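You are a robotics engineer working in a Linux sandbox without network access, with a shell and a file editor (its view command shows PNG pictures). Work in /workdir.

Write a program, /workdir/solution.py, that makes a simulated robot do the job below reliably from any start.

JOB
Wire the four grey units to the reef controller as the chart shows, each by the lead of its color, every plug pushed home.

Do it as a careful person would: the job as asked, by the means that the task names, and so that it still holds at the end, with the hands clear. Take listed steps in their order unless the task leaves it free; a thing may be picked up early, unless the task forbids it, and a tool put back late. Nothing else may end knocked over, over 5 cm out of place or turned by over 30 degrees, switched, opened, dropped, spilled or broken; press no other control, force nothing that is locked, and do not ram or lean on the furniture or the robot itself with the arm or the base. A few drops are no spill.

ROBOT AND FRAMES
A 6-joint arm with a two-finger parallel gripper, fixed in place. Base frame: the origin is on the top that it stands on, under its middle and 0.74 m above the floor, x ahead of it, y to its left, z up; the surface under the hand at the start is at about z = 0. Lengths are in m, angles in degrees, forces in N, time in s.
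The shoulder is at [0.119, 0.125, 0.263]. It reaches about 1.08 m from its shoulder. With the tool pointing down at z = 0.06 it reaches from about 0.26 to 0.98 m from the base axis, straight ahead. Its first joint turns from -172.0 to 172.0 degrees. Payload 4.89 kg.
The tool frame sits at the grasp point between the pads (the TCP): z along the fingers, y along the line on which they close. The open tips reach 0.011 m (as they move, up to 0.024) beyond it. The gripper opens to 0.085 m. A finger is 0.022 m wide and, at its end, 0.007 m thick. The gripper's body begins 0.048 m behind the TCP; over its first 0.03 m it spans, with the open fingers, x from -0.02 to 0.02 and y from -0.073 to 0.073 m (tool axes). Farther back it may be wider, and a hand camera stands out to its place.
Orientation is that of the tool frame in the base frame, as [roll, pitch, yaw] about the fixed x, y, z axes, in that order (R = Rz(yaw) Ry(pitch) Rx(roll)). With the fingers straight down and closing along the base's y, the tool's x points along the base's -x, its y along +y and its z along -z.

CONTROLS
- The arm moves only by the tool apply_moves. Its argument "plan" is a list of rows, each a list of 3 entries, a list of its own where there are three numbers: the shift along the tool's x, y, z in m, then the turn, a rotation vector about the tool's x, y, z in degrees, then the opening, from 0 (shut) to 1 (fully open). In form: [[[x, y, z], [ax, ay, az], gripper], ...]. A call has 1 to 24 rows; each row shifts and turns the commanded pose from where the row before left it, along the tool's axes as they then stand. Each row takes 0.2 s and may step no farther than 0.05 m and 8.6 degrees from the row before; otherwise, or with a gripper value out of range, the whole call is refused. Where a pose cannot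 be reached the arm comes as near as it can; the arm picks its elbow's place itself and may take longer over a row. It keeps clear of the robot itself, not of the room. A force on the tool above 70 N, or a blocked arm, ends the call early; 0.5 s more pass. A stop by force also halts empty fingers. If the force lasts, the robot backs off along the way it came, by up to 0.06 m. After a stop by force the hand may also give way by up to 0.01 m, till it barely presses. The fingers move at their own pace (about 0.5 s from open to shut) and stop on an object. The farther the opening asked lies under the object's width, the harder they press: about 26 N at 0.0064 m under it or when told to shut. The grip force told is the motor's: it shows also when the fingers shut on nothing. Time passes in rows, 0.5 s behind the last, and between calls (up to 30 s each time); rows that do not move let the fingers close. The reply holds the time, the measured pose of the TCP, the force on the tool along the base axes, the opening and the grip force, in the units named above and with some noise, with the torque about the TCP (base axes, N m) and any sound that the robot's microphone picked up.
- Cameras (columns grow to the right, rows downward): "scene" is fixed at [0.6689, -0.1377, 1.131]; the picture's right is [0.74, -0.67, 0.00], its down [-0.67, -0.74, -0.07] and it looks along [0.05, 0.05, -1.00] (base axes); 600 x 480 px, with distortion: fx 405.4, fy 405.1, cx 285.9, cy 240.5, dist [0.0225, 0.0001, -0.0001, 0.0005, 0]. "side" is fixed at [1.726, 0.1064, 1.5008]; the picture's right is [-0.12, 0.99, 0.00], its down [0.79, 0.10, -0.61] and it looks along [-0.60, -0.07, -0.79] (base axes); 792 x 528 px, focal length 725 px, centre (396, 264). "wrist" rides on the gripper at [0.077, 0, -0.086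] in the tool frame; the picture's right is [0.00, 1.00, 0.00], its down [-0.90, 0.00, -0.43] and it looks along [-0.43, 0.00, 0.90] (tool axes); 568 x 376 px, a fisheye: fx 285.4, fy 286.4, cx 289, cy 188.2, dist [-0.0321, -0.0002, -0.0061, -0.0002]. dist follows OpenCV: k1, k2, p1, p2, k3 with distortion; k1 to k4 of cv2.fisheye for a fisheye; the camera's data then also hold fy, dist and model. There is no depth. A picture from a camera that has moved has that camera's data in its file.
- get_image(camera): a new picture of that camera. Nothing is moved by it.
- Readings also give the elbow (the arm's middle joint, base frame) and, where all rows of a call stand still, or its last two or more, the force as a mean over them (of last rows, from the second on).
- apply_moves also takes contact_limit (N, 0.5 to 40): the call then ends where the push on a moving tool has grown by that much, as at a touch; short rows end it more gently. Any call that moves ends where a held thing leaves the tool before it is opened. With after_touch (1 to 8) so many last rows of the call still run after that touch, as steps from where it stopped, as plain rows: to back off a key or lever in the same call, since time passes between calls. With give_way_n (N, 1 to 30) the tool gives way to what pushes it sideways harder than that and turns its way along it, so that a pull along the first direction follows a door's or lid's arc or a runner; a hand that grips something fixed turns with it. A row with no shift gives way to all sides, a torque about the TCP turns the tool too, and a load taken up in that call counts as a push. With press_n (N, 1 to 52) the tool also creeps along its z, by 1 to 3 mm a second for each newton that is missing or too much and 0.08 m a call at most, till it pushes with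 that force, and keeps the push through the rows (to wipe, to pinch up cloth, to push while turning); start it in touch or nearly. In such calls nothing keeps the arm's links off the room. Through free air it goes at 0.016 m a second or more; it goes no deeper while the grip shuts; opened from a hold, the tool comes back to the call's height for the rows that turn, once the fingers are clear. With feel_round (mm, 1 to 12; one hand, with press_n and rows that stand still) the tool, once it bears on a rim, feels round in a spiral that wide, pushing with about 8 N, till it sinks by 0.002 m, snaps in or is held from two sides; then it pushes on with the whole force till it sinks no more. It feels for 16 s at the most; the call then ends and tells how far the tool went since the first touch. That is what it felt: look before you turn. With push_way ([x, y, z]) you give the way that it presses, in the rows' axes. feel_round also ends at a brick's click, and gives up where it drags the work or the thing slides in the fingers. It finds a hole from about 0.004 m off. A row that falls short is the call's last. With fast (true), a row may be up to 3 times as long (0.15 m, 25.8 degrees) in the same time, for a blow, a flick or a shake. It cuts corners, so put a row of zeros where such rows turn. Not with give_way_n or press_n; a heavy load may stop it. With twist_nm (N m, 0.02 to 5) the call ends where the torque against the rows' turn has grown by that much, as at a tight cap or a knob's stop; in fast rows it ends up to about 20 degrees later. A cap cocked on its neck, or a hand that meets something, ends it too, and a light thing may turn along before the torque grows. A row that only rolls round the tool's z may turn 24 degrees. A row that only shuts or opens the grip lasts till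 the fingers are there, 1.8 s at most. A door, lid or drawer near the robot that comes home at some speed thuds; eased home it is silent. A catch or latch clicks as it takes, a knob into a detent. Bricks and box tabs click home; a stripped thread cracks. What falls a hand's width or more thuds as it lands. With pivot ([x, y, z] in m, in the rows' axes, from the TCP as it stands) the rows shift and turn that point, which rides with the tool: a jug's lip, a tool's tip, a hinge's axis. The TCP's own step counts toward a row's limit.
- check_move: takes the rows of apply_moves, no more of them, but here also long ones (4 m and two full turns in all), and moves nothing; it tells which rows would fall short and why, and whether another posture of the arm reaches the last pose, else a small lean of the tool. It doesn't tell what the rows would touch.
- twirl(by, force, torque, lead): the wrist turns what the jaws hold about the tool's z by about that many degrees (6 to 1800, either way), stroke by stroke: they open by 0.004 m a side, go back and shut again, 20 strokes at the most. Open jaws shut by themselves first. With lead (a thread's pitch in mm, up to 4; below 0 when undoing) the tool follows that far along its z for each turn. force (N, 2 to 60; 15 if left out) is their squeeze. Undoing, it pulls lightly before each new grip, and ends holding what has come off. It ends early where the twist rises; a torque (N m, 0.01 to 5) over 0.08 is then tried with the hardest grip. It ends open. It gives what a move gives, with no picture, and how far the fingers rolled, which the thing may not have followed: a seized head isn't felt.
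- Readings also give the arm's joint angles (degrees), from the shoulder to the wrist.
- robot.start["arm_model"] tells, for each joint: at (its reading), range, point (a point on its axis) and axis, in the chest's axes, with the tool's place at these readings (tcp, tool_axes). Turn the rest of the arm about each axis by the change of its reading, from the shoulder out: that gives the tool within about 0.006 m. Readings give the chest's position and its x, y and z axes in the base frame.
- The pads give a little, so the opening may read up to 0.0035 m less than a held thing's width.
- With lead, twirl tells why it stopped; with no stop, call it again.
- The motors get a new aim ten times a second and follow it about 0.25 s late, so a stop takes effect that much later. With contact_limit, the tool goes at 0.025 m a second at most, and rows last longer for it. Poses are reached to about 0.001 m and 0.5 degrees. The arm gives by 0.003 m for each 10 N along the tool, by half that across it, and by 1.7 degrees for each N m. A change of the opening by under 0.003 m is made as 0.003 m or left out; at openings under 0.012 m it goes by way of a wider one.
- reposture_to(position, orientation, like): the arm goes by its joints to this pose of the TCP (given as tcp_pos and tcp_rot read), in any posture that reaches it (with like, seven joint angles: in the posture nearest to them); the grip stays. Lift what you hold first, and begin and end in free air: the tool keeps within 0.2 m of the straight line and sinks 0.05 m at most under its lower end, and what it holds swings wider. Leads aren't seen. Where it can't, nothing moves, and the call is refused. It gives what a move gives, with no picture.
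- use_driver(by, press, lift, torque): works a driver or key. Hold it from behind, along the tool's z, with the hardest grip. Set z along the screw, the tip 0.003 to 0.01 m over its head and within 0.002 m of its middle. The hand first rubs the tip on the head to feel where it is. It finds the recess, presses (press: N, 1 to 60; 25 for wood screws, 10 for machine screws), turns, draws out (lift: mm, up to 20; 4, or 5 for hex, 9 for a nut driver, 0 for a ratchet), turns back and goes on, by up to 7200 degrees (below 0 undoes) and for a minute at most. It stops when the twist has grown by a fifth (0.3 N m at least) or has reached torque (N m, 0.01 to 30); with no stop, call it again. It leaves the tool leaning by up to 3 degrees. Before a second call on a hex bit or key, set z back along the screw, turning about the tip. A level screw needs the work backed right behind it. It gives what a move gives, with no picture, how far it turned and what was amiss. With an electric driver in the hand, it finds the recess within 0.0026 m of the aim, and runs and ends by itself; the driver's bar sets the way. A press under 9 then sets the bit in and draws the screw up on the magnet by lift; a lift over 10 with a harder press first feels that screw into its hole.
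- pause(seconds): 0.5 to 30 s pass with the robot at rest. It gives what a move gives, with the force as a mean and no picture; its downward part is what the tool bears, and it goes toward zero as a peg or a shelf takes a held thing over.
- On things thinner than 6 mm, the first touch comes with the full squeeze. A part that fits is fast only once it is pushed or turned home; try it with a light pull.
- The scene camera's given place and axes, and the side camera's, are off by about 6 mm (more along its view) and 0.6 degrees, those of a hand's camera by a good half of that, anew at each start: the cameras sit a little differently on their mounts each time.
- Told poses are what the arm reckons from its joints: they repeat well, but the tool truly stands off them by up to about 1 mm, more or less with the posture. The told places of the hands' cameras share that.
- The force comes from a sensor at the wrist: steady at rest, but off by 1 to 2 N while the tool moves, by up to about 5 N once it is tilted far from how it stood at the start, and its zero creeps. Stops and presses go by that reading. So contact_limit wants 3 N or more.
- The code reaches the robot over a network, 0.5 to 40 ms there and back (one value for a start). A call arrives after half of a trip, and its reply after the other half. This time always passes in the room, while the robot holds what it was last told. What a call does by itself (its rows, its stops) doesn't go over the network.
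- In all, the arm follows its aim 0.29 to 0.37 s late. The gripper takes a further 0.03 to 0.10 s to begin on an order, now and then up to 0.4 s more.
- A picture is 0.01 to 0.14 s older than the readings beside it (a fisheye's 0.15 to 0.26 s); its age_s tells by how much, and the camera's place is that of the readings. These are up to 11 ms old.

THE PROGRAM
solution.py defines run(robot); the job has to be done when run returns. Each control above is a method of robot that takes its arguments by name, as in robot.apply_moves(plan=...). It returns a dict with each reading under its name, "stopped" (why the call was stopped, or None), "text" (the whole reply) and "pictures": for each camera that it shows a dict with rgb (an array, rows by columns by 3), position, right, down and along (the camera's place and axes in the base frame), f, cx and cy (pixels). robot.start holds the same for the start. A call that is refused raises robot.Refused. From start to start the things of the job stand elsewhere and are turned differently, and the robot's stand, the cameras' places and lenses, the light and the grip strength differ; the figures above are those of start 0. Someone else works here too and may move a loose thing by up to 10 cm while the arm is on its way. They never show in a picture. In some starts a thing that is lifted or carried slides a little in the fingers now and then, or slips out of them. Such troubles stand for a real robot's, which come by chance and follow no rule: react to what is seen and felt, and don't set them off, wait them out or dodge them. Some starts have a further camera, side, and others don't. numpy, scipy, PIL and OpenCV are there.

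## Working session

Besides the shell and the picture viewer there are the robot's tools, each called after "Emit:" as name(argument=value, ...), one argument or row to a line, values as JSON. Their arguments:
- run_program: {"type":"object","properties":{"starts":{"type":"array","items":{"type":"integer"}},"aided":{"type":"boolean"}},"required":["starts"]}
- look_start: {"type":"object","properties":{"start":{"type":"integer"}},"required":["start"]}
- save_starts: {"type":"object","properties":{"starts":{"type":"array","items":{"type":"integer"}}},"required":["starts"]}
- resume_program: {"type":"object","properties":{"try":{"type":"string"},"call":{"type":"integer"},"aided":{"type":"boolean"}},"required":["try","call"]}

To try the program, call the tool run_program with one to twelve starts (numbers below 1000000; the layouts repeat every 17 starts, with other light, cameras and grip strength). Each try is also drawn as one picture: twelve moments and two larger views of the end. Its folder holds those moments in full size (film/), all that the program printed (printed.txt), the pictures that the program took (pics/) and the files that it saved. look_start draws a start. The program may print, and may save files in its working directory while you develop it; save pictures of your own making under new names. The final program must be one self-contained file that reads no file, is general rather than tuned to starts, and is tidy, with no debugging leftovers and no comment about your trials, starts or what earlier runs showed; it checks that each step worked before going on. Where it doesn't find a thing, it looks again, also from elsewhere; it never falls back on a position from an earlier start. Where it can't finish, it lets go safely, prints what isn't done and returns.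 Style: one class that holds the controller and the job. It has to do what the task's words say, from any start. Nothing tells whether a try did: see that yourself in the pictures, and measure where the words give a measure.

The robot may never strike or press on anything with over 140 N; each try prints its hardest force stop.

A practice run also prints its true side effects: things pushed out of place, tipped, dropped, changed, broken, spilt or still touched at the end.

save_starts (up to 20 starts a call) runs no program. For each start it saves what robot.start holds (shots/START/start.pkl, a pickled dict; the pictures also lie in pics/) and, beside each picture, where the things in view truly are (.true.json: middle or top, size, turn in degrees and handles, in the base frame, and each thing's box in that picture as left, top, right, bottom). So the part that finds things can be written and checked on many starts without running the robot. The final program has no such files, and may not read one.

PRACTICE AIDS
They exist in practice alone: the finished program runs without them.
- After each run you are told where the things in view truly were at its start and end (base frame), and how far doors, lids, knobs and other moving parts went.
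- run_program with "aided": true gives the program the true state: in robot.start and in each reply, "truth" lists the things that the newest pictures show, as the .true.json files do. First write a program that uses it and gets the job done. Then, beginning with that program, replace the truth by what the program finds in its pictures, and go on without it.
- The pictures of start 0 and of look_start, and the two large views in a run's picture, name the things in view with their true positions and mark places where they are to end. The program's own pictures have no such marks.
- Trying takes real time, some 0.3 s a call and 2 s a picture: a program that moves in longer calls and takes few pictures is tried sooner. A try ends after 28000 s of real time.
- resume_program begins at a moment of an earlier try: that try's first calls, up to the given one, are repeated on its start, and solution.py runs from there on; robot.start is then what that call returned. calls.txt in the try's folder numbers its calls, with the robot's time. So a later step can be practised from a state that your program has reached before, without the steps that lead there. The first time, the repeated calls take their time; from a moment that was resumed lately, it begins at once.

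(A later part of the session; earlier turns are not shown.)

```bash
cd /workdir && cat src/b_arm.py src/c_plugs.py
```

```text
# ----------------------------------------------------------------- the arm

def measure_arm(start):
    """The lengths of the arm, and the place and axes of its camera in the tool frame."""
    model, camera = start["arm_model"], make_view(start["pictures"]["wrist"])
    points, axes = np.array(model["point"]), np.array(model["axis"])
    flat = points - np.outer(points @ axes[1], axes[1])
    tool = axes_of(pose_of(start))
    return SimpleNamespace(
        origin=points[0] + start["chest position"],
        upper=norm(flat[3] - flat[1]), fore=norm(flat[4] - flat[3]),
        offset=(points[5] - points[0]) @ axes[1], link=(points[5] - points[6]) @ axes[5],
        hand=(model["tcp"] - points[5]) @ axes[6], roll_limit=model["range"][6][1] - 3,
        eye=(camera.origin - start["tcp_pos"]) @ tool, eye_axes=tool.T @ camera.axes)


def posture(arm, poses):
    """For each pose: whether it is reached, the first joint, and balls that enclose the links."""
    poses = np.atleast_2d(poses)
    tcp, axes = poses[:, :3], axes_of(poses)
    fingers = axes[:, :, 2]
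    wrist = tcp - arm.hand * fingers
    out = wrist - arm.origin
    radius = np.maximum(norm(out[:, :2]), arm.offset)
    swing = np.arctan2(out[:, 1], out[:, 0]) - np.arcsin(arm.offset / radius)
    ahead = np.c_[np.cos(swing), np.sin(swing), 0 * swing]
    left = np.cross(UP, ahead)
    link = np.cross(fingers, left)
    link /= norm(link)[:, None]
    knuckle = wrist - arm.link * link
    far, high = ((knuckle - arm.origin) * ahead).sum(1), knuckle[:, 2] - arm.origin[2]
    fold = (far ** 2 + high ** 2 - arm.upper ** 2 - arm.fore ** 2) / (2 * arm.upper * arm.fore)
    bend = np.arccos(np.clip(fold, -1, 1))
    lean = np.arctan2(far, high) - np.arctan2(arm.fore * np.sin(bend), arm.upper + arm.fore * fold)
    elbow = arm.origin + arm.upper * (np.sin(lean)[:, None] * ahead + np.cos(lean)[:, None] * UP)
    roll = np.degrees(np.arccos(np.clip(-(link * axes[:, :, 0]).sum(1), -1, 1)))
    reached = ((radius > arm.offset + 0.03) & (np.abs(np.degrees(bend) - 88) < 74)
               & (roll < arm.roll_limit) & (np.abs((fingers * left).sum(1)) < 0.9))

    def rod(first, second, thickness, count):
        centres = np.linspace(first, second, count, axis=1)
        return np.dstack([centres, np.full(centres.shape[:2], thickness)])

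    rim = [arm.origin + 0.18 * left + 0.04 * (np.cos(a) * ahead + np.sin(a) * UP)
           for a in np.arange(8) * np.pi / 4]
    inner = np.hstack([rod(arm.origin + 0.05 * left, arm.origin + 0.145 * left, 0.061, 3),
                       rod(arm.origin + 0.138 * left, elbow + 0.138 * left, 0.055, 12)]
                      + [rod(rim[k], rim[k + 4], 0.024, 2) for k in range(4)])
    outer = np.hstack([rod(elbow, elbow + 0.15 * left, 0.064, 4),
                       rod(elbow + 0.007 * left, knuckle - 0.127 * left, 0.043, 13),
                       rod(knuckle - 0.145 * left, knuckle, 0.044, 5),
                       rod(knuckle - 0.02 * link, wrist, 0.044, 4),
                       rod(wrist - 0.02 * fingers, tcp - 0.09 * fingers, 0.043, 7)])
    hand = np.dstack([tcp[:, None] + HAND[:, :3] @ axes.transpose(0, 2, 1),
                      np.broadcast_to(HAND[:, 3], (len(tcp), len(HAND)))])
    return SimpleNamespace(reached=reached, swing=np.degrees(swing),
                           inner=inner, outer=outer, hand=hand)


def sweep(arm, first, second):
    """Close-set poses from one pose to another, round the arm's first axis."""
    ends = np.array([first, second], float)
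    facing = posture(arm, ends).swing + 180
    ends[:, 3] = facing + wrap(ends[:, 3] - facing)
    count = int(max(norm(ends[1, :3] - ends[0, :3]) / 0.01, np.abs(ends[1, 3:] - ends[0, 3:]).max() / 4))
    flat = ends[:, :2] - arm.origin[:2]
    ends[:, :2] = np.c_[norm(flat), np.arctan2(flat[:, 1], flat[:, 0])]
    path = np.linspace(*ends, count + 2)
    path[:, :2] = arm.origin[:2] + path[:, :1] * np.c_[np.cos(path[:, 1]), np.sin(path[:, 1])]
    return path


def line(first, second):
    """Close-set poses on the straight line from one pose to another."""
    second = np.r_[second[:3], first[3] + wrap(second[3] - first[3]), second[4:]]
    return np.linspace(first, second, int(norm(second[:3] - first[:3]) / 0.01) + 3)


def within_reach(arm, pose):
    """The pose, leaning outward and then drawn in as far as it takes to reach it."""
    out = pose[:2] - arm.origin[:2]
    side = np.arctan2(out[1], out[0]) - np.radians(pose[3])
    share = np.linspace(0, 1, 10)[:, None]
    poses = np.tile(pose, (20, 1)).astype(float)
    poses[:, 4:] = 45 * np.array([np.cos(side), np.sin(side)])
    poses[:10, 4:] = share * poses[:10, 4:] + (1 - share) * pose[4:]
    poses[10:, :2] -= 0.25 * share * out
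    spare = poses + np.r_[0.02 * out, 0.0, 0.0, 0.0, 0.0]
    return poses[(posture(arm, poses).reached & posture(arm, spare).reached).argmax()]


def rows_along(poses, opening):
    """Rows of a plan that lead from each pose to the next."""
    axes = Rotation.from_matrix(axes_of(poses))
    back = axes[:-1].inv()
    return [[shift.tolist(), spin.tolist(), opening / FULL_OPENING] for shift, spin in
            zip(back.apply(np.diff(poses[:, :3], axis=0)), (back * axes[1:]).as_rotvec(degrees=True))]


def plans_along(path, opening, pace, ramp):
    """Plans that follow a path; each gathers and loses speed over ramp rows."""
    axes = Rotation.from_matrix(axes_of(path))
    effort = np.maximum(norm(np.diff(path[:, :3], axis=0)) / pace,
                        np.degrees((axes[:-1].inv() * axes[1:]).magnitude()) / 8.0)
    along = np.r_[0.0, np.cumsum(effort + 1e-9)]
    calls = int(np.ceil(along[-1] / (23 - ramp)))
    steps = np.convolve(np.ones(int(np.ceil(along[-1] / calls))), np.ones(ramp))
    shares = np.r_[0.0, np.cumsum(steps) / steps.sum(), 1.0, 1.0]
    return [rows_along(np.stack([np.interp((call + shares) * along[-1] / calls, along, column)
                                 for column in path.T], 1), opening) for call in range(calls)]


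def grip_poses(plug, floor):
    """Poses that grip a plug with the fingertips above the floor, and how awkward each is."""
    styles = grid((0, -6, 6, -12, 12), (8, 14, 20, 26, 32, 38, 3, -8, -18, -28), (0, -6, 6, -12, 12))
    poses = np.zeros((len(styles), 6))
    poses[:, 3:] = styles + [plug[3], plug[4], 0.0]
    axes = axes_of(poses)
    corner = FINGER * np.abs(axes[:, 2, 0]) + (PLUG_OPENING / 2 + 0.007) * np.abs(axes[:, 2, 1])
    poses[:, :3] = plug[:3] - 0.001 * axes_of(plug)[:, 0]
    poses[:, 2] = np.maximum(plug[2] - BODY[2], floor + corner)
    shallow = poses[:, 2] - plug[2] + BODY[2]
    poses[:, :3] -= TIP * axes[:, :, 2]
    cost = norm((styles - [0, 8, 0]) / [10, 15, 12]) + (shallow / 0.007) ** 2 + 3 * (styles[:, 1] < 0)
    return poses[np.argsort(cost)], np.sort(cost)


def backed_off(poses, distance):
    """The poses drawn back along the fingers."""
    poses = np.array(poses)
    poses[..., :3] -= distance * axes_of(poses)[..., 2]
    return poses


def chart_grips(place):
    """The two poses that hold the chart by the middle of its top edge."""
    edge = to_base(place, on_board(0.0, CHART_HEIGHT - 0.012))
    return np.array([np.r_[edge, place[2], 0, -CHART_LEAN], np.r_[edge, place[2] + 180, 0, CHART_LEAN]])


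# --------------------------------------------------------------- the leads

def finger_boxes(pose, width):
    axes = axes_of(pose)
    return [(pose[:3] + axes @ [0, side * (width / 2 + out), z], axes, np.array(half))
            for side in (-1, 1) for out, z, half in ((0.0045, 0.003, (0.012, 0.005, 0.023)),
                                                     (0.007, -0.035, (0.014, 0.014, 0.024)),
                                                     (0.03, -0.05, (0.02, 0.03, 0.028)))]


def add_tints(view, row, fingers, others):
    """Adds to a view how much of each lead's colour each pixel shows, and what lies before it.

    The fingers and the other boxes hide what is behind them.
    """
    pixels = np.dstack(np.meshgrid(*map(np.arange, view.rgb.shape[1::-1])))
    view.rays = rays_of(view, pixels)
    to_table = view.origin[2] / np.maximum(-view.rays[..., 2], 0.05)
    to_row = ray_range(view.origin, view.rays, row_boxes(row))
    view.range = np.minimum(to_table, to_row)
    spots = to_local(row, view.origin + view.rays * view.range[..., None])[..., :2]
    view.known = in_picture(view, pixels, 2) & np.isinf(ray_range(view.origin, view.rays, fingers))
    view.bench = (view.known & ((spots > TABLE[0]) & (spots < TABLE[1])).all(-1)
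                  & (ray_range(view.origin, view.rays, others, 0.005) > view.range))
    smooth = cv2.GaussianBlur(view.rgb.astype(np.float32), (0, 0), 0.6)
    table = view.bench & np.isinf(to_row)
    white = np.median(smooth[table if table.sum() > 2000 else view.known], 0)
    hue, saturation, value = cv2.split(cv2.cvtColor(smooth / (white + 1), cv2.COLOR_RGB2HSV))
    saturation *= np.clip(value / 0.3, 0, 1)
    view.tints = {colour: np.clip((saturation / full - 0.25) / 0.55, 0, 1) * (np.abs(wrap(hue - middle)) < spread)
                  for colour, (middle, spread, full) in TINTS.items()}
    return view


def lead_points(view, colours):
    """The points of the bench at which the view shows these colours."""
    marked = view.bench & (sum(view.tints[colour] for colour in colours) > 0.6)
    return view.origin + view.rays[marked] * (view.range[marked][:, None] - 0.003)


@cache
def plug_parts():
    """Points round a plug's body, its strain relief with the first bit of cord, and its pin."""
    corner = grid(*[(0, 1)] * 3)[1:]
    body = grid(*[(-1, 1)] * 3)[:, None] * (BODY + 0.0037 * (corner / norm(corner)[:, None] - 1))
    angles = np.arange(8) * np.pi / 4

    def cone(*ends):
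        return np.vstack([np.c_[np.full(8, x), r * np.cos(angles), r * np.sin(angles)] for x, r in ends])

    return (body.reshape(-1, 3), cone((-0.01, 0.0052), (-0.028, 0.0019)),
            cone((BODY[0], 0.0025), (BODY[0] + 0.01, 0.0025)))


def outline_distance(view, plug, pixels):
    """How many pixels outside the coloured outline of a plug at that pose each pixel lies."""
    axes, distances = axes_of(plug), []
    for part in plug_parts():
        corners = project(view, plug[:3] + part @ axes.T)
        hull = corners[cv2.convexHull(corners.astype(np.float32), returnPoints=False)[:, 0]]
        normals = (np.roll(hull, -1, 0) - hull)[:, ::-1] * [1, -1]
        normals /= norm(normals)[:, None] + 1e-9
        distances.append((pixels @ normals.T - (hull * normals).sum(1)).max(1))
    body, tail, pin = distances
    pin_in_front = (view.origin - plug[:3]) @ axes[:, 0] > BODY[0]
    return np.maximum(np.minimum(body, tail), -pin if pin_in_front else -np.inf)


def fit_plug(views, colour, guess, spread):
    """The pose of a plug whose outline fits the views, and how well it does, up to 1.

    The spread tells how far it may be off, along and about the guess's own axes.
    """
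    windows = []
    for view in views:
        scale = view.focal[0] / norm(guess[:3] - view.origin)
        span = np.arange(-int(0.04 * scale), int(0.04 * scale) + 1, max(1, round(scale / 1100)))
        pixels = np.round(project(view, guess[:3])) + grid(span, span)
        pixels = pixels[in_picture(view, pixels) & (outline_distance(view, guess, pixels) < 0.009 * scale)]
        at = tuple(pixels.astype(int).T[::-1])
        known = view.known[at] & (view.range[at] > norm(guess[:3] - view.origin) - 0.03)
        known &= sum(tint[at] for name, tint in view.tints.items() if name != colour) < 0.3
        if known.sum() < 30:
            return guess, 0.0
        windows.append((view, scale, pixels[known], view.tints[colour][at][known]))

    def placed(change):
        change = change[:6] * spread
        return guess + np.r_[axes_of(guess) @ change[:3], change[3:]]

    def misfit(change, soft):
        errors = [change]
        for view, scale, pixels, tint in windows:
            outside = outline_distance(view, placed(change), pixels) - 0.3 * change[6]
            errors.append(2 * (0.5 - 0.5 * np.tanh(outside / max(1.0, soft * scale)) - tint))
        return np.concatenate(errors)

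    change = np.zeros(7)
    for soft in (0.0025, 0.0):
        change = least_squares(misfit, change, args=(soft,), method="lm", ftol=1e-3, max_nfev=80).x
    scores = []
    for view, scale, pixels, tint in windows:
        outside = outline_distance(view, placed(change), pixels) - 0.3 * change[6]
        inner, rim = outside < -0.5, (outside > 1) & (outside < 2 + 0.002 * scale)
        scores.append(tint[inner].sum() / (inner.sum() + 5) - tint[rim].sum() / (rim.sum() + 1))
    return placed(change), min(scores)


def find_plugs(view, colour):
    """The poses of the plugs of a colour that lie on the bench in a view, likeliest first."""
    tint = (view.tints[colour] * view.bench).astype(np.float32)
    levels = np.clip(np.round(2 * np.log2(0.004 * view.focal[0] / view.range)), 1, 7)
    cores = np.zeros(tint.shape, bool)
    for level in np.unique(levels[tint > 0.5]):
        cores |= (levels == level) & (cv2.GaussianBlur(tint, (0, 0), 2 ** (level / 2)) > 0.68)
    labels, count = ndimage.label(cores & (view.range < 0.8))
    found = []
    for label in 1 + np.argsort(-np.bincount(labels.ravel())[1:count + 1])[:5]:
        rays, ranges = view.rays[labels == label], view.range[labels == label]
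        height = np.median(view.origin[2] + rays[:, 2] * ranges) + BODY[2]
        points = view.origin + rays * ((height - view.origin[2]) / rays[:, 2:])
        if len(points) < 6:
            continue
        along = np.linalg.svd(points - points.mean(0), full_matrices=False)[2][0]
        heading = np.degrees(np.arctan2(along[1], along[0]))
        found.append(max((fit_plug([view], colour, np.r_[points.mean(0), heading + about, 0, 0],
                                   [0.004, 0.004, 0.001, 15, 1, 0]) for about in (0, 180)),
                         key=lambda fit: fit[1]))
    return [plug for plug, score in sorted(found, key=lambda fit: -fit[1]) if score > 0.65]


def crowding(view, plug):
    """The share of the fingers' way to a plug that cords take up."""
    beside = np.arange(0.008, 0.021, 0.002)
    points = to_base(plug[[0, 1, 3]], grid(np.arange(-0.013, 0.012, 0.002), np.r_[beside, -beside], [0.002]))
    pixels = project(view, points)
    tint = ndimage.map_coordinates(sum(view.tints.values()), pixels.T[::-1], order=1)
    return np.mean((tint > 0.5) & (outline_distance(view, plug, pixels) > 1.5))


def crossings_over(view, colour):
    """How often other leads cut a lead's line in a view."""
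    own = view.bench & (view.tints[colour] > 0.3)
    pieces = ndimage.label(own, np.ones((3, 3)))[0]
    joined = ndimage.label(ndimage.binary_dilation(sum(view.tints.values()) > 0.3, iterations=2))[0]
    long = own & (np.bincount(pieces.ravel())[pieces] > 25)
    return len(np.unique(pieces[long])) - len(np.unique(joined[long]))


def line_colours(view, chart):
    """How much of each colour, in the order of TINTS, the view shows on each line of the chart."""
    bars = on_board(np.arange(-0.06, 0.09, 0.003), chart_lines()[:, None] - 0.006)
    pixels = np.moveaxis(project(view, to_base(chart, bars)), -1, 0)[::-1]
    return np.array([ndimage.map_coordinates(ndimage.maximum_filter(tint, 5), pixels, order=1).mean(1)
                     for tint in view.tints.values()]).T


def assigned(scores):
    """The best column for each row, no two alike, and the lead over the next best choice."""
    rows = range(len(scores))
    ranked = sorted(((scores[rows, order].sum(), order) for order in permutations(rows)), reverse=True)
    return ranked[0][1], ranked[0][0] - ranked[1][0]
```

```bash
cd /workdir && cat src/d_1move.py src/d_2setup.py
```

```text
class ReefWiring:
    """Drives the arm and does the job. A step that fails raises RuntimeError."""

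    def __init__(self, robot):
        self.robot = robot
        self.arm = measure_arm(robot.start)
        self.reply = robot.start
        self.pose = pose_of(robot.start)
        self.opening = FULL_OPENING
        self.mount = np.zeros(6)
        self.sounds = []
        self.row = self.chart = self.chart_home = None
        self.wiring = {}     # colour: its two sockets, from the left
        self.seated = {}     # socket: the colour of the plug in it
        self.last_seen = {}  # colour: where a loose plug of it was, in the row's frame
        self.misses = []     # where grips were tried
        self.held = None     # the held plug's middle in the tool frame, and the fingers' slant to it

    # ------------------------------------------------------------- moving

    def apply(self, plan, **guard):
        """Runs a plan, and tells whether it ran to its end."""
        self.reply = self.robot.apply_moves(plan=plan, **guard)
        self.pose = pose_of(self.reply)
        self.sounds += [text for text in self.reply["text"].splitlines() if text.startswith("heard")]
        return not self.reply["stopped"]

    def follow(self, path, pace=0.045, ramp=2):
        for plan in plans_along(path, self.opening, pace, ramp):
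            if not self.apply(plan):
                raise RuntimeError("a move was stopped: " + self.reply["stopped"])

    def glide(self, goal, pace=0.02, **guard):
        """Goes straight to a pose near by, and tells whether nothing stopped the hand."""
        return all(self.apply(plan, **guard)
                   for plan in plans_along(line(self.pose, goal), self.opening, pace, 1))

    def nudge(self, offset, rows=1):
        """Shifts the aim of the arm, which gives where it presses on something."""
        shares = np.r_[np.linspace(0, 1, rows + 1), 1, 1]
        return self.apply(rows_along(np.array([shifted(self.pose, share * offset) for share in shares]),
                                     self.opening))

    def force(self):
        return np.array(self.reply["contact_force"], float)

    def set_opening(self, opening):
        self.opening = opening
        self.apply(rows_along(np.array([self.pose] * 4), opening))
        return self.reply["gripper_width"]

    def seated_boxes(self):
        return [box(self.row, SOCKETS[socket] - [0, 0.02, 0], [BODY[1], 0.02, BODY[2]])
                for socket in self.seated]

    def clearance(self, poses, mind_chart=True):
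        """The room to spare round the arm at each pose; below zero where it can't go."""
        stance = posture(self.arm, poses)
        moving = np.hstack([stance.outer, stance.hand])
        gaps = [gap_to(moving, STAND + row_boxes(self.row)), gap_to(stance.inner, STAND[2:]),
                gap_to(stance.hand, self.seated_boxes()),
                (stance.outer[..., 2] - stance.outer[..., 3]).min(1) - 0.03]
        if mind_chart:
            gaps.append(gap_to(np.hstack([stance.inner, moving]), chart_boxes(self.chart)) - 0.012)
        return np.where(stance.reached, np.min(gaps, 0), -1.0)

    def route(self, start, goal, lowest=0.13):
        """A clear path that crosses no lower than the given height, or None."""
        ends = np.array([start, goal])
        room = np.minimum(self.clearance(ends), 0.015) - 0.003
        for height in np.arange(lowest, 0.6, 0.04):
            tops = [end if end[2] >= height else within_reach(self.arm, np.r_[end[:2], height, end[3:]])
                    for end in ends]
            corners = [start, *tops, goal]
            path = np.vstack([sweep(self.arm, *pair) for pair in zip(corners, corners[1:])])
            wanted = (room + 0.05 * norm(path[:, None, :3] - ends[:, :3])).min(1)
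            if (self.clearance(path) > np.minimum(wanted, min(room.max(), 0.012))).all():
                return path
        return None

    def feasible(self, path):
        poses = path[np.linspace(0, len(path) - 1, min(len(path), 21)).astype(int)]
        return "short" not in self.robot.check_move(plan=rows_along(poses, self.opening))["text"]

    def travel(self, goals, lowest=0.13, **gait):
        """Goes to the first of the goals that the arm can get to, and returns its index."""
        for index in np.flatnonzero(self.clearance(goals) > 0)[:12]:
            path = self.route(self.pose, goals[index], lowest)
            if path is not None and self.feasible(path):
                self.follow(path, **gait)
                return index
        raise RuntimeError("the arm finds no clear way")

    # ------------------------------------------------------------ looking

    def picture(self):
        return self.robot.get_image(camera="wrist")["pictures"]["wrist"]

    def view(self):
        return add_tints(make_view(self.picture(), self.mount), self.row,
                         finger_boxes(self.pose, self.reply["gripper_width"]),
                         STAND + chart_boxes(self.chart) + self.seated_boxes())

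    def aim_at(self, target, offset, heading=0.0):
        """Points the camera at a target from about that offset, both in the row's frame.

        The heading that the hand prefers is counted from the row's inward direction.
        """
        *angles, aside, stretch = grid(np.arange(-180, 180, 20), np.arange(-35, 66, 10),
                                       np.arange(-40, 41, 10), (-0.6, 0, 0.6), (1.0, 1.25, 1.5)).T
        poses = np.zeros((len(aside), 6))
        poses[:, 3:] = np.transpose(angles) + [self.row[2] + 90 + heading, 0, 0]
        axes = axes_of(poses)
        sight = np.einsum("nij,nj->ni", axes @ self.arm.eye_axes, np.outer(aside, [1, 0, 0]) + [0, -0.2, 1])
        eyes = -sight * (norm(offset) * stretch / norm(sight))[:, None]
        poses[:, :3] = to_base(self.row, target) + eyes - axes @ self.arm.eye
        cost = norm(np.c_[(eyes @ turn(self.row[2]) - offset) / (0.15 * norm(offset)),
                          angles[0] / 60, angles[2] / 25, aside / 0.4])
        poses = poses[np.argsort(cost + 100 * (poses[:, 2] < 0.09))[:4000]]
        poses = poses[self.clearance(poses) > 0.015]
        if not len(poses):
            raise RuntimeError("the camera can't get a view")
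        self.travel(poses[np.sort(np.unique(posture(self.arm, poses).swing // 4, return_index=True)[1])])

    def find_bench(self):
        """Finds the row of housings and the chart, looking round from where the hand is."""
        fixed = [make_view(picture) for picture in self.robot.start["pictures"].values()]
        top = within_reach(self.arm, np.r_[self.pose[:2], 0.46, self.pose[3], 0, 0])
        wrist = top[:3] - self.arm.hand * axes_of(top)[:, 2]
        facing = posture(self.arm, top).swing[0] + 180
        self.follow(line(self.pose, top))
        views = []
        for pitch, headings in ((10, (-110, 0, 110)), (45, (135, 45, -45, -135))):
            for heading in headings:
                path = sweep(self.arm, self.pose, np.r_[self.pose[:3], facing + heading, pitch, 0])
                path[:, :3] = wrist + self.arm.hand * axes_of(path)[:, :, 2]
                path[0, :3] = self.pose[:3]
                self.follow(path)
                views.append(make_view(self.picture()))
            rows = search_pattern(fixed + views, row_pattern(0.011), (-0.2, -0.9), (1.0, 0.9),
                                  np.arange(0.0, 360.0, 4.0))
            row_score, self.row = best_place(fixed + views, row_pattern(0.004), rows)
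            behind = to_base(self.row, [0, 0.3, 0])[:2]
            charts = search_pattern(fixed + views, chart_pattern(0.018), behind - 0.3, behind + 0.3,
                                    self.row[2] + np.arange(-40.0, 41.0, 4.0))
            chart_score, self.chart = best_place(fixed + views, chart_pattern(0.006), charts)
            self.note(row_score, self.row, chart_score, self.chart)
            if row_score > 0.6 and chart_score > 0.5:
                self.opening = PLUG_OPENING
                return
        self.row = self.chart = None
        raise RuntimeError("the controller and the chart aren't in sight")

    def look_at_chart(self, aside=0.0):
        """Takes a view of the chart and measures its place anew."""
        about = self.chart[2] - self.row[2]
        self.aim_at(to_local(self.row, to_base(self.chart, on_board(0.0, 0.11))),
                    turn(about) @ [aside, -0.22, 0.26], about)
        view = self.view()
        places = search_pattern([view], chart_pattern(0.018), self.chart[:2] - 0.15, self.chart[:2] + 0.15,
                                self.chart[2] + np.arange(-40.0, 41.0, 4.0))
        score, place = best_place([view], chart_pattern(0.004), [self.chart] + places[:2])
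        self.note(score, place, place - self.chart)
        if score < 0.5:
            raise RuntimeError("the chart isn't where it was")
        self.chart = place
        return view

    def locate_sockets(self):
        """Measures the row's place and the camera's mount on the sockets; returns the views."""
        pictures = []
        for looks in (((0.17, 0), (0.0, 0), (-0.17, 0), (-0.13, -130), (0.13, 130)),
                      ((0.2, 150), (0.0, 110), (-0.2, -150), (0.0, -60))):
            for x, heading in looks:
                with suppress(RuntimeError):
                    self.aim_at([x, 0, 0.045], [0, -0.14, 0.17], heading)
                    pictures.append(self.picture())
            mount, row, misfits = fit_rings(pictures, self.row)
            self.note(mount * 1000, row, len(misfits), np.median(misfits))
            if (misfits < 0.6).sum() >= 18:
                self.mount, self.row = mount, row
                return [make_view(picture, mount) for picture in pictures]
        raise RuntimeError("the sockets can't be made out")

    def read_chart(self, row_views):
        """Reads which lead goes to which unit and port, by the labels on the housings."""
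        for aside in (0.0, 0.1, -0.1):
            view = self.look_at_chart(aside)
            labels = match_labels(view, self.chart, row_views, self.row)
            choices, leads = zip(*map(assigned, (line_colours(view, self.chart),
                                                 labels[:, UNITS], labels[:, PORTS])))
            self.note(choices, np.array(leads))
            if min(leads) > 0.2:
                self.wiring = {list(TINTS)[colour]: sorted((UNITS[unit], PORTS[port]))
                               for colour, unit, port in zip(*choices)}
                return
        raise RuntimeError("the chart can't be read")

    # ---------------------------------------------------------- the chart

    def make_room(self, poses=()):
        """Sets the chart aside if the shoulder's swing, or the arm at the poses, would meet it."""
        over_bench = to_base(self.row, grid(np.linspace(-0.48, 0.48, 25), (-0.02, 0.1), [0.3]))
        balls = posture(self.arm, [within_reach(self.arm, np.r_[point, self.row[2] + 90, 8, 0])
                                   for point in over_bench]).inner.reshape(-1, 4)
        for pose in poses:
            stance = posture(self.arm, pose)
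            balls = np.vstack([balls, stance.inner[0], stance.outer[0], stance.hand[0]])
        if gap_to(balls, chart_boxes(self.chart)) > 0.022:
            return
        leads = np.zeros((0, 3))
        for side in (0.38, -0.38):
            with suppress(RuntimeError):
                self.aim_at([side, 0.15, 0], [0, 0, 0.45])
                leads = np.vstack([leads, lead_points(self.view(), TINTS)])
        self.look_at_chart()
        foot = grid((-1, 1), (-1, 1), [0]) * np.r_[CHART_FOOT, 0]
        rear = max(0.46, to_local(self.row, to_base(self.chart, foot))[:, 1].max() + 0.002)
        board = on_board(*grid(np.linspace(-0.21, 0.21, 15), np.linspace(0.06, CHART_HEIGHT, 9)).T)
        moves = grid(np.arange(-0.3, 0.301, 0.01), np.arange(-0.1, 0.101, 0.02), (0, -10, 10))
        for move in moves[np.argsort(norm(moves / [1, 0.5, 150]))]:
            place = self.chart + turn(self.row[2]) @ move
            x, y, _ = to_local(self.row, to_base(place, foot)).T
            if (np.abs(x).max() < 0.55 and y.min() > 0.12 and y.max() < rear
                    and gap_to(balls, chart_boxes(place)) > 0.033
                    and gap_to(np.c_[to_base(place, board), np.zeros(len(board))], STAND) > 0.005
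                    and (np.abs(to_local(place, leads)[:, :2]) < CHART_FOOT + 0.008).all(1).sum() < 10):
                if self.chart_home is None:
                    self.chart_home = self.chart
                self.move_chart(place)
                return
        raise RuntimeError("there is no room to set the chart aside")

    def move_chart(self, place):
        """Carries the chart by its top edge to a place, and looks whether it stands there."""
        self.note(self.chart, place)
        side = self.travel(backed_off(chart_grips(self.chart), 0.07))
        grip, goal = chart_grips(self.chart)[side], chart_grips(place)[side]
        self.set_opening(0.05)
        try:
            if not self.glide(grip, contact_limit=5) or not 0.001 < self.set_opening(0.0) < 0.008:
                raise RuntimeError("the chart's edge wasn't gripped")
            self.glide(shifted(grip, 0.008 * UP), pace=0.004)
            self.follow(line(self.pose, shifted(goal, 0.008 * UP)), pace=0.012, ramp=4)
            self.chart = place
            self.glide(goal, pace=0.003, contact_limit=8)
        finally:
            self.set_opening(0.05)
            self.glide(backed_off(self.pose, 0.07))
            self.opening = PLUG_OPENING
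        self.look_at_chart()
        if norm(self.chart[:2] - place[:2]) > 0.025:
            raise RuntimeError("the chart doesn't stand where it was put")

    def restore_chart(self):
        """Puts the chart back if it was set aside."""
        for _ in range(3):
            if self.chart_home is None:
                return
            with suppress(RuntimeError):
                self.look_at_chart()
                away = self.chart - self.chart_home
                if norm(away[:2]) > 0.015:
                    self.move_chart(self.chart_home + away * 0.006 / norm(away[:2]))
                self.chart_home = None
```

```bash
cd /workdir && cat src/d_3job.py src/dev.py src/full.py lib.py
```

```text
    # ---------------------------------------------------------- the plugs

    def open_sockets(self, colour):
        return [socket for socket in self.wiring[colour] if socket not in self.seated]

    def seat_of(self, socket):
        """The pose of a plug that is home in a socket."""
        return np.r_[to_base(self.row, SOCKETS[socket] - [0, BODY[0], 0]), self.row[2] + 90, 0, 0]

    def hand_for(self, plug):
        """The pose of the hand that puts the held plug at a pose."""
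        pose = plug + [0, 0, 0, 0, self.held.slant, 0]
        return shifted(pose, -axes_of(pose) @ self.held.middle)

    def hand_at(self, x, y, z):
        """The pose that puts the held plug at a point of the row's frame, pointing inward."""
        return self.hand_for(np.r_[to_base(self.row, [x, y, z]), self.row[2] + 90, 0, 0])

    def grips_for(self, view, plug, mind_chart=True):
        """The clear grips of a plug, best first, and how awkward each is."""
        poses, costs = grip_poses(plug, 0.0046 if crowding(view, plug) > 0.02 else 0.0013)
        clear = ((self.clearance(poses, mind_chart) > 0.001)
                 & (self.clearance(backed_off(poses, HOVER / 2), mind_chart) > 0.001)
                 & (self.clearance(backed_off(poses, HOVER), mind_chart) > 0.001))
        return poses[clear], costs[clear]

    def choose_plug(self, colours):
        """Looks for loose plugs of these colours.

        Returns the colour and pose of the easiest one, and a point toward the lead's other end.
        """
        spots = [self.last_seen[colour] for colour in colours if colour in self.last_seen]
        for spot in spots + SEARCH_SPOTS:
            try:
                self.aim_at([spot[0], spot[1], 0], [0, -0.04, 0.4 if spot[1] > 0 else 0.3])
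            except RuntimeError:
                continue
            view, options = self.view(), []
            for colour in colours:
                plugs = find_plugs(view, colour)
                for plug in plugs:
                    self.last_seen[colour] = to_local(self.row, plug[:3])
                    others = [other[:3] for other in plugs if other is not plug]
                    costs = self.grips_for(view, plug)[1]
                    cost = (min(costs, default=20) + min(crossings_over(view, colour), 2)
                            + 2 * sum(norm(miss - plug[:3]) < 0.02 for miss in self.misses))
                    self.note(colour, to_local(self.row, plug[:3]), round(wrap(plug[3] - self.row[2] - 90)), costs[:1], cost)
                    options.append((cost, colour, plug, (others or [lead_points(view, [colour]).mean(0)])[0]))
            if options:
                return min(options, key=lambda option: option[0])[1:]
        raise RuntimeError("no loose plug is in sight")

    def measure_plug(self, colour, plug):
        """Measures a plug from two sides, ending above it. Returns its pose and its grips."""
        for _ in range(3):
            spot, about = to_local(self.row, plug[:3]), plug[3] - self.row[2]
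            aside = 0.08 * turn(about)[:, 1]
            from_row = spot - [np.clip(spot[0], -0.25, 0.25), 0.04, 0]
            self.aim_at(spot, np.sign(aside @ from_row) * aside + 0.21 * UP, about - 90)
            first = self.view()
            plugs = find_plugs(first, colour)
            if not plugs:
                break
            plug = plugs[norm(np.array(plugs)[:, :3] - plug[:3]).argmin()]
            grips = self.grips_for(first, plug)[0]
            if not len(grips):
                return plug, grips
            self.travel(backed_off(grips, HOVER), lowest=0.1)
            second = self.view()
            plug, score = fit_plug([first, second], colour, plug, [0.004, 0.004, 0.006, 8, 12, 0])
            self.note(colour, to_local(self.row, plug[:3]), plug[3:], score, crowding(second, plug))
            if score > 0.75:
                if plug[2] < BODY[2] + 0.002 and abs(plug[4]) < 4:
                    plug[[2, 4]] = BODY[2], 0.0
                return plug, self.grips_for(second, plug)[0]
        raise RuntimeError(f"the {colour} plug can't be made out")

    def pick(self, colour, plug, grips):
        """Grips a plug."""
        self.misses.append(plug[:3])
        grip = grips[self.travel(backed_off(grips, HOVER), lowest=0.07)]
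        self.glide(backed_off(grip, 0.02))
        if not self.glide(grip, contact_limit=6):
            self.glide(shifted(self.pose, 0.0015 * UP))
        middle = (plug[:3] - self.pose[:3]) @ axes_of(self.pose) * [1, 0, 1]
        slant = self.pose[4] - plug[4]
        width = self.set_opening(0.0)
        self.note(colour, grip[3:] - plug[3:], (self.pose - grip)[:3] * 1000, middle * 1000, width, self.force())
        if not 0.0105 < width < 0.015:
            raise RuntimeError(f"the {colour} plug wasn't gripped")
        self.held = SimpleNamespace(colour=colour, middle=middle, slant=slant)

    def sits_well(self):
        """Looks at the held plug, and tells whether it still sits well enough to be plugged in."""
        if self.reply["gripper_width"] < 0.009:
            raise RuntimeError("the plug slipped out")
        expected = shifted(self.pose, axes_of(self.pose) @ self.held.middle) - [0, 0, 0, 0, self.held.slant, 0]
        plug, score = fit_plug([self.view()], self.held.colour, expected, [0.003, 0.0005, 0.001, 1, 4, 0])
        slid = (plug - expected)[:3] @ axes_of(expected)
        self.note(slid * 1000, (plug - expected)[3:], score, self.reply["gripper_width"])
        return score > 0.6 and norm(slid) < 0.006 and self.held.slant > 0

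    def carry(self, corners, pace):
        """Takes the hanging lead smoothly through the poses, and tells whether there was a way."""
        corners = [self.pose, *corners]
        path = np.vstack([sweep(self.arm, *pair) for pair in zip(corners, corners[1:])])
        leaning = np.array([within_reach(self.arm, pose) for pose in path])
        path = np.vstack([path[:1], ndimage.uniform_filter1d(leaning, 5, 0, mode="nearest"), leaning[-1:]])
        room = self.clearance(path)
        if room.min() < min(room[0], 0.003) - 0.003 or not self.feasible(path):
            return False
        self.follow(path, pace, ramp=6)
        return True

    def bring_lead(self, toward, landing):
        """Lifts a whole lead clear, and lowers it in front of the row at x = landing."""
        above = self.hand_at(landing, -0.012, CARRY_HEIGHT)
        over = np.r_[(self.pose[:2] + toward[:2]) / 2, above[2], self.pose[3], self.held.slant, 0]
        if not any(self.carry([shifted(over, share * (above - over)[:3])], 0.035) for share in (0, 0.2, 0.4, 0.7)):
            raise RuntimeError("the lead can't be lifted")
        if not (self.carry([above], 0.03) and self.carry([self.hand_at(landing, -0.02, 0.3),
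                                                          self.hand_at(landing, -0.05, 0.085)], 0.025)):
            raise RuntimeError("the lead can't be brought to the front")

    def free_spot(self, near, low, high):
        """The x between low and high in front of the row that is best for a loose plug."""
        xs = np.arange(low, high, 0.005)
        room = np.abs(xs[:, None] - SOCKETS[list(self.seated), 0]).min(1, initial=0.07)
        return xs[(room - 0.1 * np.abs(xs - near)).argmax()]

    def push_home(self, home):
        """Pushes the held plug on toward its home. Tells whether it snapped in."""
        inward = turn(self.row[2])[:, 1]
        rest, heard = self.force(), len(self.sounds)
        self.nudge((home - self.pose)[:3] - inward * (PIN[self.held.colour] - 0.001), rows=2)
        for _ in range(20):
            push, short = (rest - self.force()) @ inward, (home - self.pose)[:3] @ inward
            self.note(round(short * 1000, 1), (self.force() - rest) @ turn(self.row[2]), np.array(self.reply["torque"]) @ turn(self.row[2]))
            snapped = any("snap" in sound for sound in self.sounds[heard:])
            on_rim = short > PIN[self.held.colour] - 0.003
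            if snapped or push > (14 if on_rim else 52) or not self.nudge(0.0025 * inward):
                break
        self.nudge(-inward * max((rest - self.force()) @ inward - 1, 0) / ARM_STIFFNESS)
        return any("snap" in sound for sound in self.sounds[heard:])

    def plug_in(self, socket):
        """Puts the held plug into a socket, feeling above and below for the hole if need be."""
        home = self.hand_for(self.seat_of(socket))
        before = -turn(self.row[2])[:, 1] * (PIN[self.held.colour] + 0.007)
        self.travel([shifted(home, 1.3 * before)], lowest=0.105, pace=0.025)
        if not self.sits_well():
            raise RuntimeError("the plug sits badly in the fingers")
        for rise in (0.0, 0.0035, -0.0035, 0.007, -0.007):
            self.glide(shifted(home, before + rise * UP))
            if self.push_home(shifted(home, rise * UP)):
                colour = self.held.colour
                self.release()
                self.seated[socket] = colour
                return
            self.nudge(0.6 * before)
        raise RuntimeError("the plug didn't go home")

    def release(self):
        self.held = None
        self.set_opening(PLUG_OPENING)
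        self.glide(backed_off(self.pose, 0.05))

    def lay_down(self):
        """Lowers what the fingers still hold onto the table, and lets go."""
        if self.held and self.reply["gripper_width"] > 0.002:
            x, y, _ = to_local(self.row, self.pose[:3])
            if abs(x) < 0.3 and y < 0.12:
                spot = self.free_spot(x, x - 0.03, x + 0.03)
                self.last_seen[self.held.colour] = spot, -0.08
                with suppress(RuntimeError):
                    self.travel([self.hand_at(spot, -0.085, 0.03)], lowest=0.105, pace=0.025)
            down = line(self.pose, np.r_[self.pose[:2], TIP + 0.003, self.pose[3:]])
            down = down[:max(1, np.cumprod(self.clearance(down) > -0.003).sum())]
            self.glide(down[max(len(down) - 4, 0)])
            self.glide(down[-1], contact_limit=4)
        self.held = None
        self.set_opening(PLUG_OPENING)
        if self.pose[2] < 0.08:
            self.glide(backed_off(self.pose, 0.05))

    def wire_one_plug(self):
        """Seats the loose plug of a lead that is half done, or else the first plug of another."""
        colours = ([colour for colour in self.wiring if len(self.open_sockets(colour)) == 1]
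                   or [colour for colour in self.wiring if self.open_sockets(colour)])
        colour, plug, toward = self.choose_plug(colours)
        to_right = (toward - plug[:3]) @ axes_of(plug)[:, 1] > 0
        plug, grips = self.measure_plug(colour, plug)
        if not len(grips):
            self.misses.append(plug[:3])
            raise RuntimeError(f"the {colour} plug can't be gripped where it lies")
        self.pick(colour, plug, grips)
        self.follow(line(self.pose, backed_off(self.pose, HOVER)), pace=0.02)
        sockets = self.open_sockets(colour)
        socket = sockets[0 if to_right else -1]
        if len(sockets) == 2:
            reach = SOCKETS[socket, 0] + np.array([0.15, 0.09, 0.21]) * (1 if to_right else -1)
            landing = self.free_spot(reach[0], reach.min(), reach.max())
            self.bring_lead(toward, landing)
            self.last_seen[colour] = landing, -0.08
        self.plug_in(socket)

    def inspect(self):
        """Looks at every seated plug, and forgets those that aren't home."""
        for x in (-0.17, 0.0, 0.17):
            near = [socket for socket in self.seated if abs(SOCKETS[socket, 0] - x) < 0.08]
            if not near:
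                continue
            self.aim_at([x, -0.02, 0.042], [0, -0.02, 0.2])
            view = self.view()
            for socket in near:
                seat = self.seat_of(socket)
                plug, score = fit_plug([view], self.seated[socket], seat, [0.004, 0.001, 0, 2, 0, 0])
                out = (seat - plug)[:3] @ axes_of(seat)[:, 0]
                self.note(socket, self.seated[socket], out * 1000, score)
                if score < 0.5 or out > 0.003:
                    del self.seated[socket]

    # ------------------------------------------------------------ the job

    def wire_all(self):
        for _ in range(20):
            try:
                heard = len(self.sounds)
                self.wire_one_plug()
                if len(self.seated) == len(SOCKETS) or any("pop" in sound for sound in self.sounds[heard:]):
                    self.inspect()
                if len(self.seated) == len(SOCKETS):
                    return
            except RuntimeError as setback:
                self.note("SETBACK", setback)
                self.lay_down()

    def run(self):
        try:
            self.find_bench()
            self.make_room()
            self.read_chart(self.locate_sockets())
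            self.wire_all()
        except RuntimeError as setback:
            print("Stopped:", setback)
        self.restore_chart()
        if self.chart_home is not None:
            print("Not done: the chart isn't back in its place")
        for colour in TINTS:
            if colour not in self.wiring or self.open_sockets(colour):
                print(f"Not done: the {colour} lead isn't plugged in at both ends")


def run(robot):
    ReefWiring(robot).run()
import pickle,time,traceback,sys,inspect
np.set_printoptions(precision=4,suppress=True,linewidth=220)
class Dev(ReefWiring):
    def __init__(s,robot):
        super().__init__(robot); s.pics=[]; s.log=open('log.txt','w'); s.calls=0
    def note(s,*a): print(f"{s.reply['clock']:6.1f} {inspect.stack()[1].function}:",*[np.round(x,4) if isinstance(x,(float,np.ndarray)) else x for x in a],file=s.log,flush=True)
    def picture(s):
        o=s.robot.get_image(camera='wrist'); p=o['pictures']['wrist']
        tag='/'.join(f.function for f in inspect.stack()[1:4][::-1] if f.function not in('view',))
        s.pics.append(dict(p=p,tag=tag,pose=s.pose,truth=o.get('truth'),row=s.row,chart=s.chart,mount=s.mount,width=s.reply['gripper_width'],clock=s.reply['clock'],seated=dict(s.seated)))
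        s.note('pic',len(s.pics)-1,tag)
        return p
    def apply(s,plan,**g):
        n=len(s.sounds); r=super().apply(plan,**g)
        if not r or len(s.sounds)>n: s.note(s.reply['stopped'],s.sounds[n:],s.pose,s.reply['contact_force'])
        return r
    def save(s): pickle.dump(dict(pics=s.pics,start=s.robot.start,row=s.row,chart=s.chart,mount=s.mount),open('dev.pkl','wb'))
def true_plugs(truth,row=None):
    out=[]
    for t in truth or []:
        if t['name'].endswith('plug'):
            c=t['name'].split()[0]; q=np.r_[t['centre'],t['yaw']+90,90-t['tilt'],0.]
            q[:3]+=axes_of(q)[:,0]*(0.010-PIN[c])/2; out.append((c,q))
    return out
def run(robot):
    j=Dev(robot)
    try: j.run()
    except Exception: traceback.print_exc()
    j.note('END',j.seated); j.save()
import numpy as np, cv2, pickle, json, os
from scipy.spatial.transform import Rotation as Rot
IDS=[0,1,2,3,4,5,6,7,8,9,10,11,12,14,15,16]
def start(i): return pickle.load(open(f'/workdir/shots/{i}/start.pkl','rb'))
def truth(i):
    th={}
    for c in ['scene','side','wrist']:
        f=f'/workdir/shots/{i}/pics/000_{c}.true.json'
        if os.path.exists(f):
            for t in json.load(open(f))['things']: th[(t['name'],tuple(t['centre']))]=t
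    return list(th.values())
def loadpic(path):
    p=json.load(open(path[:-4]+'.json')); p['rgb']=cv2.imread(path)[:,:,::-1].copy(); return p
class Cam:
    def __init__(s,p):
        s.rgb=p['rgb']; s.pos=np.array(p['position'],float)
        R=np.array([p['right'],p['down'],p['along']],float).T
        u,_,vt=np.linalg.svd(R); s.R=u@vt
        s.f=np.array([p['f'],p.get('fy',p['f'])]); s.c=np.array([p['cx'],p['cy']])
        s.model=p.get('model'); s.d=np.array(p.get('dist',np.zeros(5)),float)
    def project(s,P):
        q=(np.asarray(P,float)-s.pos)@s.R
        if s.model=='fisheye':
            r=np.hypot(q[...,0],q[...,1])+1e-12; t=np.arctan2(r,q[...,2]); t=np.minimum(t,1.4); t2=t*t
            k=s.d; g=t*(1+t2*(k[0]+t2*(k[1]+t2*(k[2]+t2*k[3]))))/r
            xy=q[...,:2]*g[...,None]
        else:
            z=np.maximum(q[...,2],1e-3); x=q[...,0]/z; y=q[...,1]/z; r2=x*x+y*y; k=s.d
            g=1+r2*(k[0]+r2*(k[1]+r2*k[4]))
            xy=np.stack([x*g+2*k[2]*x*y+k[3]*(r2+2*x*x),y*g+k[2]*(r2+2*y*y)+2*k[3]*x*y],-1)
        return xy*s.f+s.c
    def sample(s,P):
        uv=s.project(P).astype(np.float32)
        return cv2.remap(s.rgb,uv[...,0],uv[...,1],cv2.INTER_LINEAR)
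    def rays(s,uv):
        xy=(np.asarray(uv,float)-s.c)/s.f
        if s.model=='fisheye':
            rd=np.linalg.norm(xy,axis=-1)+1e-12; t=rd.copy(); k=s.d
            for _ in range(12):
                t2=t*t; t=np.minimum(rd/(1+t2*(k[0]+t2*(k[1]+t2*(k[2]+t2*k[3])))),1.4)
            q=np.concatenate([xy*(np.sin(t)/rd)[...,None],np.cos(t)[...,None]],-1)
        else:
            u=cv2.undistortPoints(xy.reshape(-1,1,2),np.eye(3),s.d).reshape(xy.shape)
            q=np.concatenate([u,np.ones(u.shape[:-1]+(1,))],-1); q/=np.linalg.norm(q,axis=-1,keepdims=True)
        return q@s.R.T
    def on_z(s,uv,z):
        d=s.rays(uv); return s.pos+d*((z-s.pos[2])/d[...,2])[...,None]
def sheet(ims,w,path='/workdir/v/a.png',scale=1):
    ims=list(ims); H=max(i.shape[0] for i in ims); W=max(i.shape[1] for i in ims)
    ims=[np.pad(i if i.ndim==3 else np.dstack([i]*3),((0,H-i.shape[0]),(0,W-i.shape[1]),(0,0))) for i in ims]
    while len(ims)%w: ims.append(ims[0]*0)
    im=np.vstack([np.hstack(ims[j:j+w]) for j in range(0,len(ims),w)])
    if scale!=1: im=cv2.resize(im,None,fx=scale,fy=scale,interpolation=cv2.INTER_CUBIC if scale>1 else cv2.INTER_AREA)
    cv2.imwrite(path,im[:,:,::-1])
import copy
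from scipy.optimize import least_squares
np.set_printoptions(precision=4,suppress=True,linewidth=200)
Z=np.array([0,0,1.])
def cc(c,cal):
    d=copy.copy(c); d.pos=c.pos+c.R@cal[:3]; d.R=c.R@Rot.from_rotvec(cal[3:6]).as_matrix(); return d
def ring(cam,X,e,R=0.008,search=0.012):
    px=0.00025; n=int((search+R*1.35)/px); g=np.arange(-n,n+1)*px
    S,H=np.meshgrid(g,-g); G=X+S[...,None]*e+H[...,None]*Z
    im=cam.sample(G).astype(np.float32).mean(2)
    m=int(R*1.35/px); r=np.hypot(S,H)[n-m:n+m+1,n-m:n+m+1]
    t=cv2.GaussianBlur(((r<R)&(r>0.003)).astype(np.float32),(0,0),3)
    sc=cv2.matchTemplate(im,t,cv2.TM_CCOEFF_NORMED); j,i=np.unravel_index(sc[1:-1,1:-1].argmax(),(sc.shape[0]-2,)*2); j+=1;i+=1
    di=0.5*(sc[j,i-1]-sc[j,i+1])/(sc[j,i-1]-2*sc[j,i]+sc[j,i+1]-1e-9); dj=0.5*(sc[j-1,i]-sc[j+1,i])/(sc[j-1,i]-2*sc[j,i]+sc[j+1,i]-1e-9)
    Y=X+(i+di+m-n)*px*e-(j+dj+m-n)*px*Z
    return cam.project(Y),sc[j,i]
def dev(run): return pickle.load(open(f'/workdir/runs/{run}/dev.pkl','rb'))
def view_of(p,seated=True):
    import solution as S
    sb=[S.box(p['row'],S.SOCKETS[k]-[0,0.02,0],[0.0065,0.02,0.0065]) for k in p['seated']]
    return S.add_tints(S.make_view(p['p'],p['mount']),p['row'],S.finger_boxes(p['pose'],p['width']),S.chart_boxes(p['chart'])+S.STAND+sb)
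def tint_im(v):
    t=v.tints; im=np.dstack([t['red']+t['yellow'],t['green']+t['yellow'],t['blue']])*255; im[~v.known]=im[~v.known]*0.5+50; return im.clip(0,255).astype(np.uint8)
```

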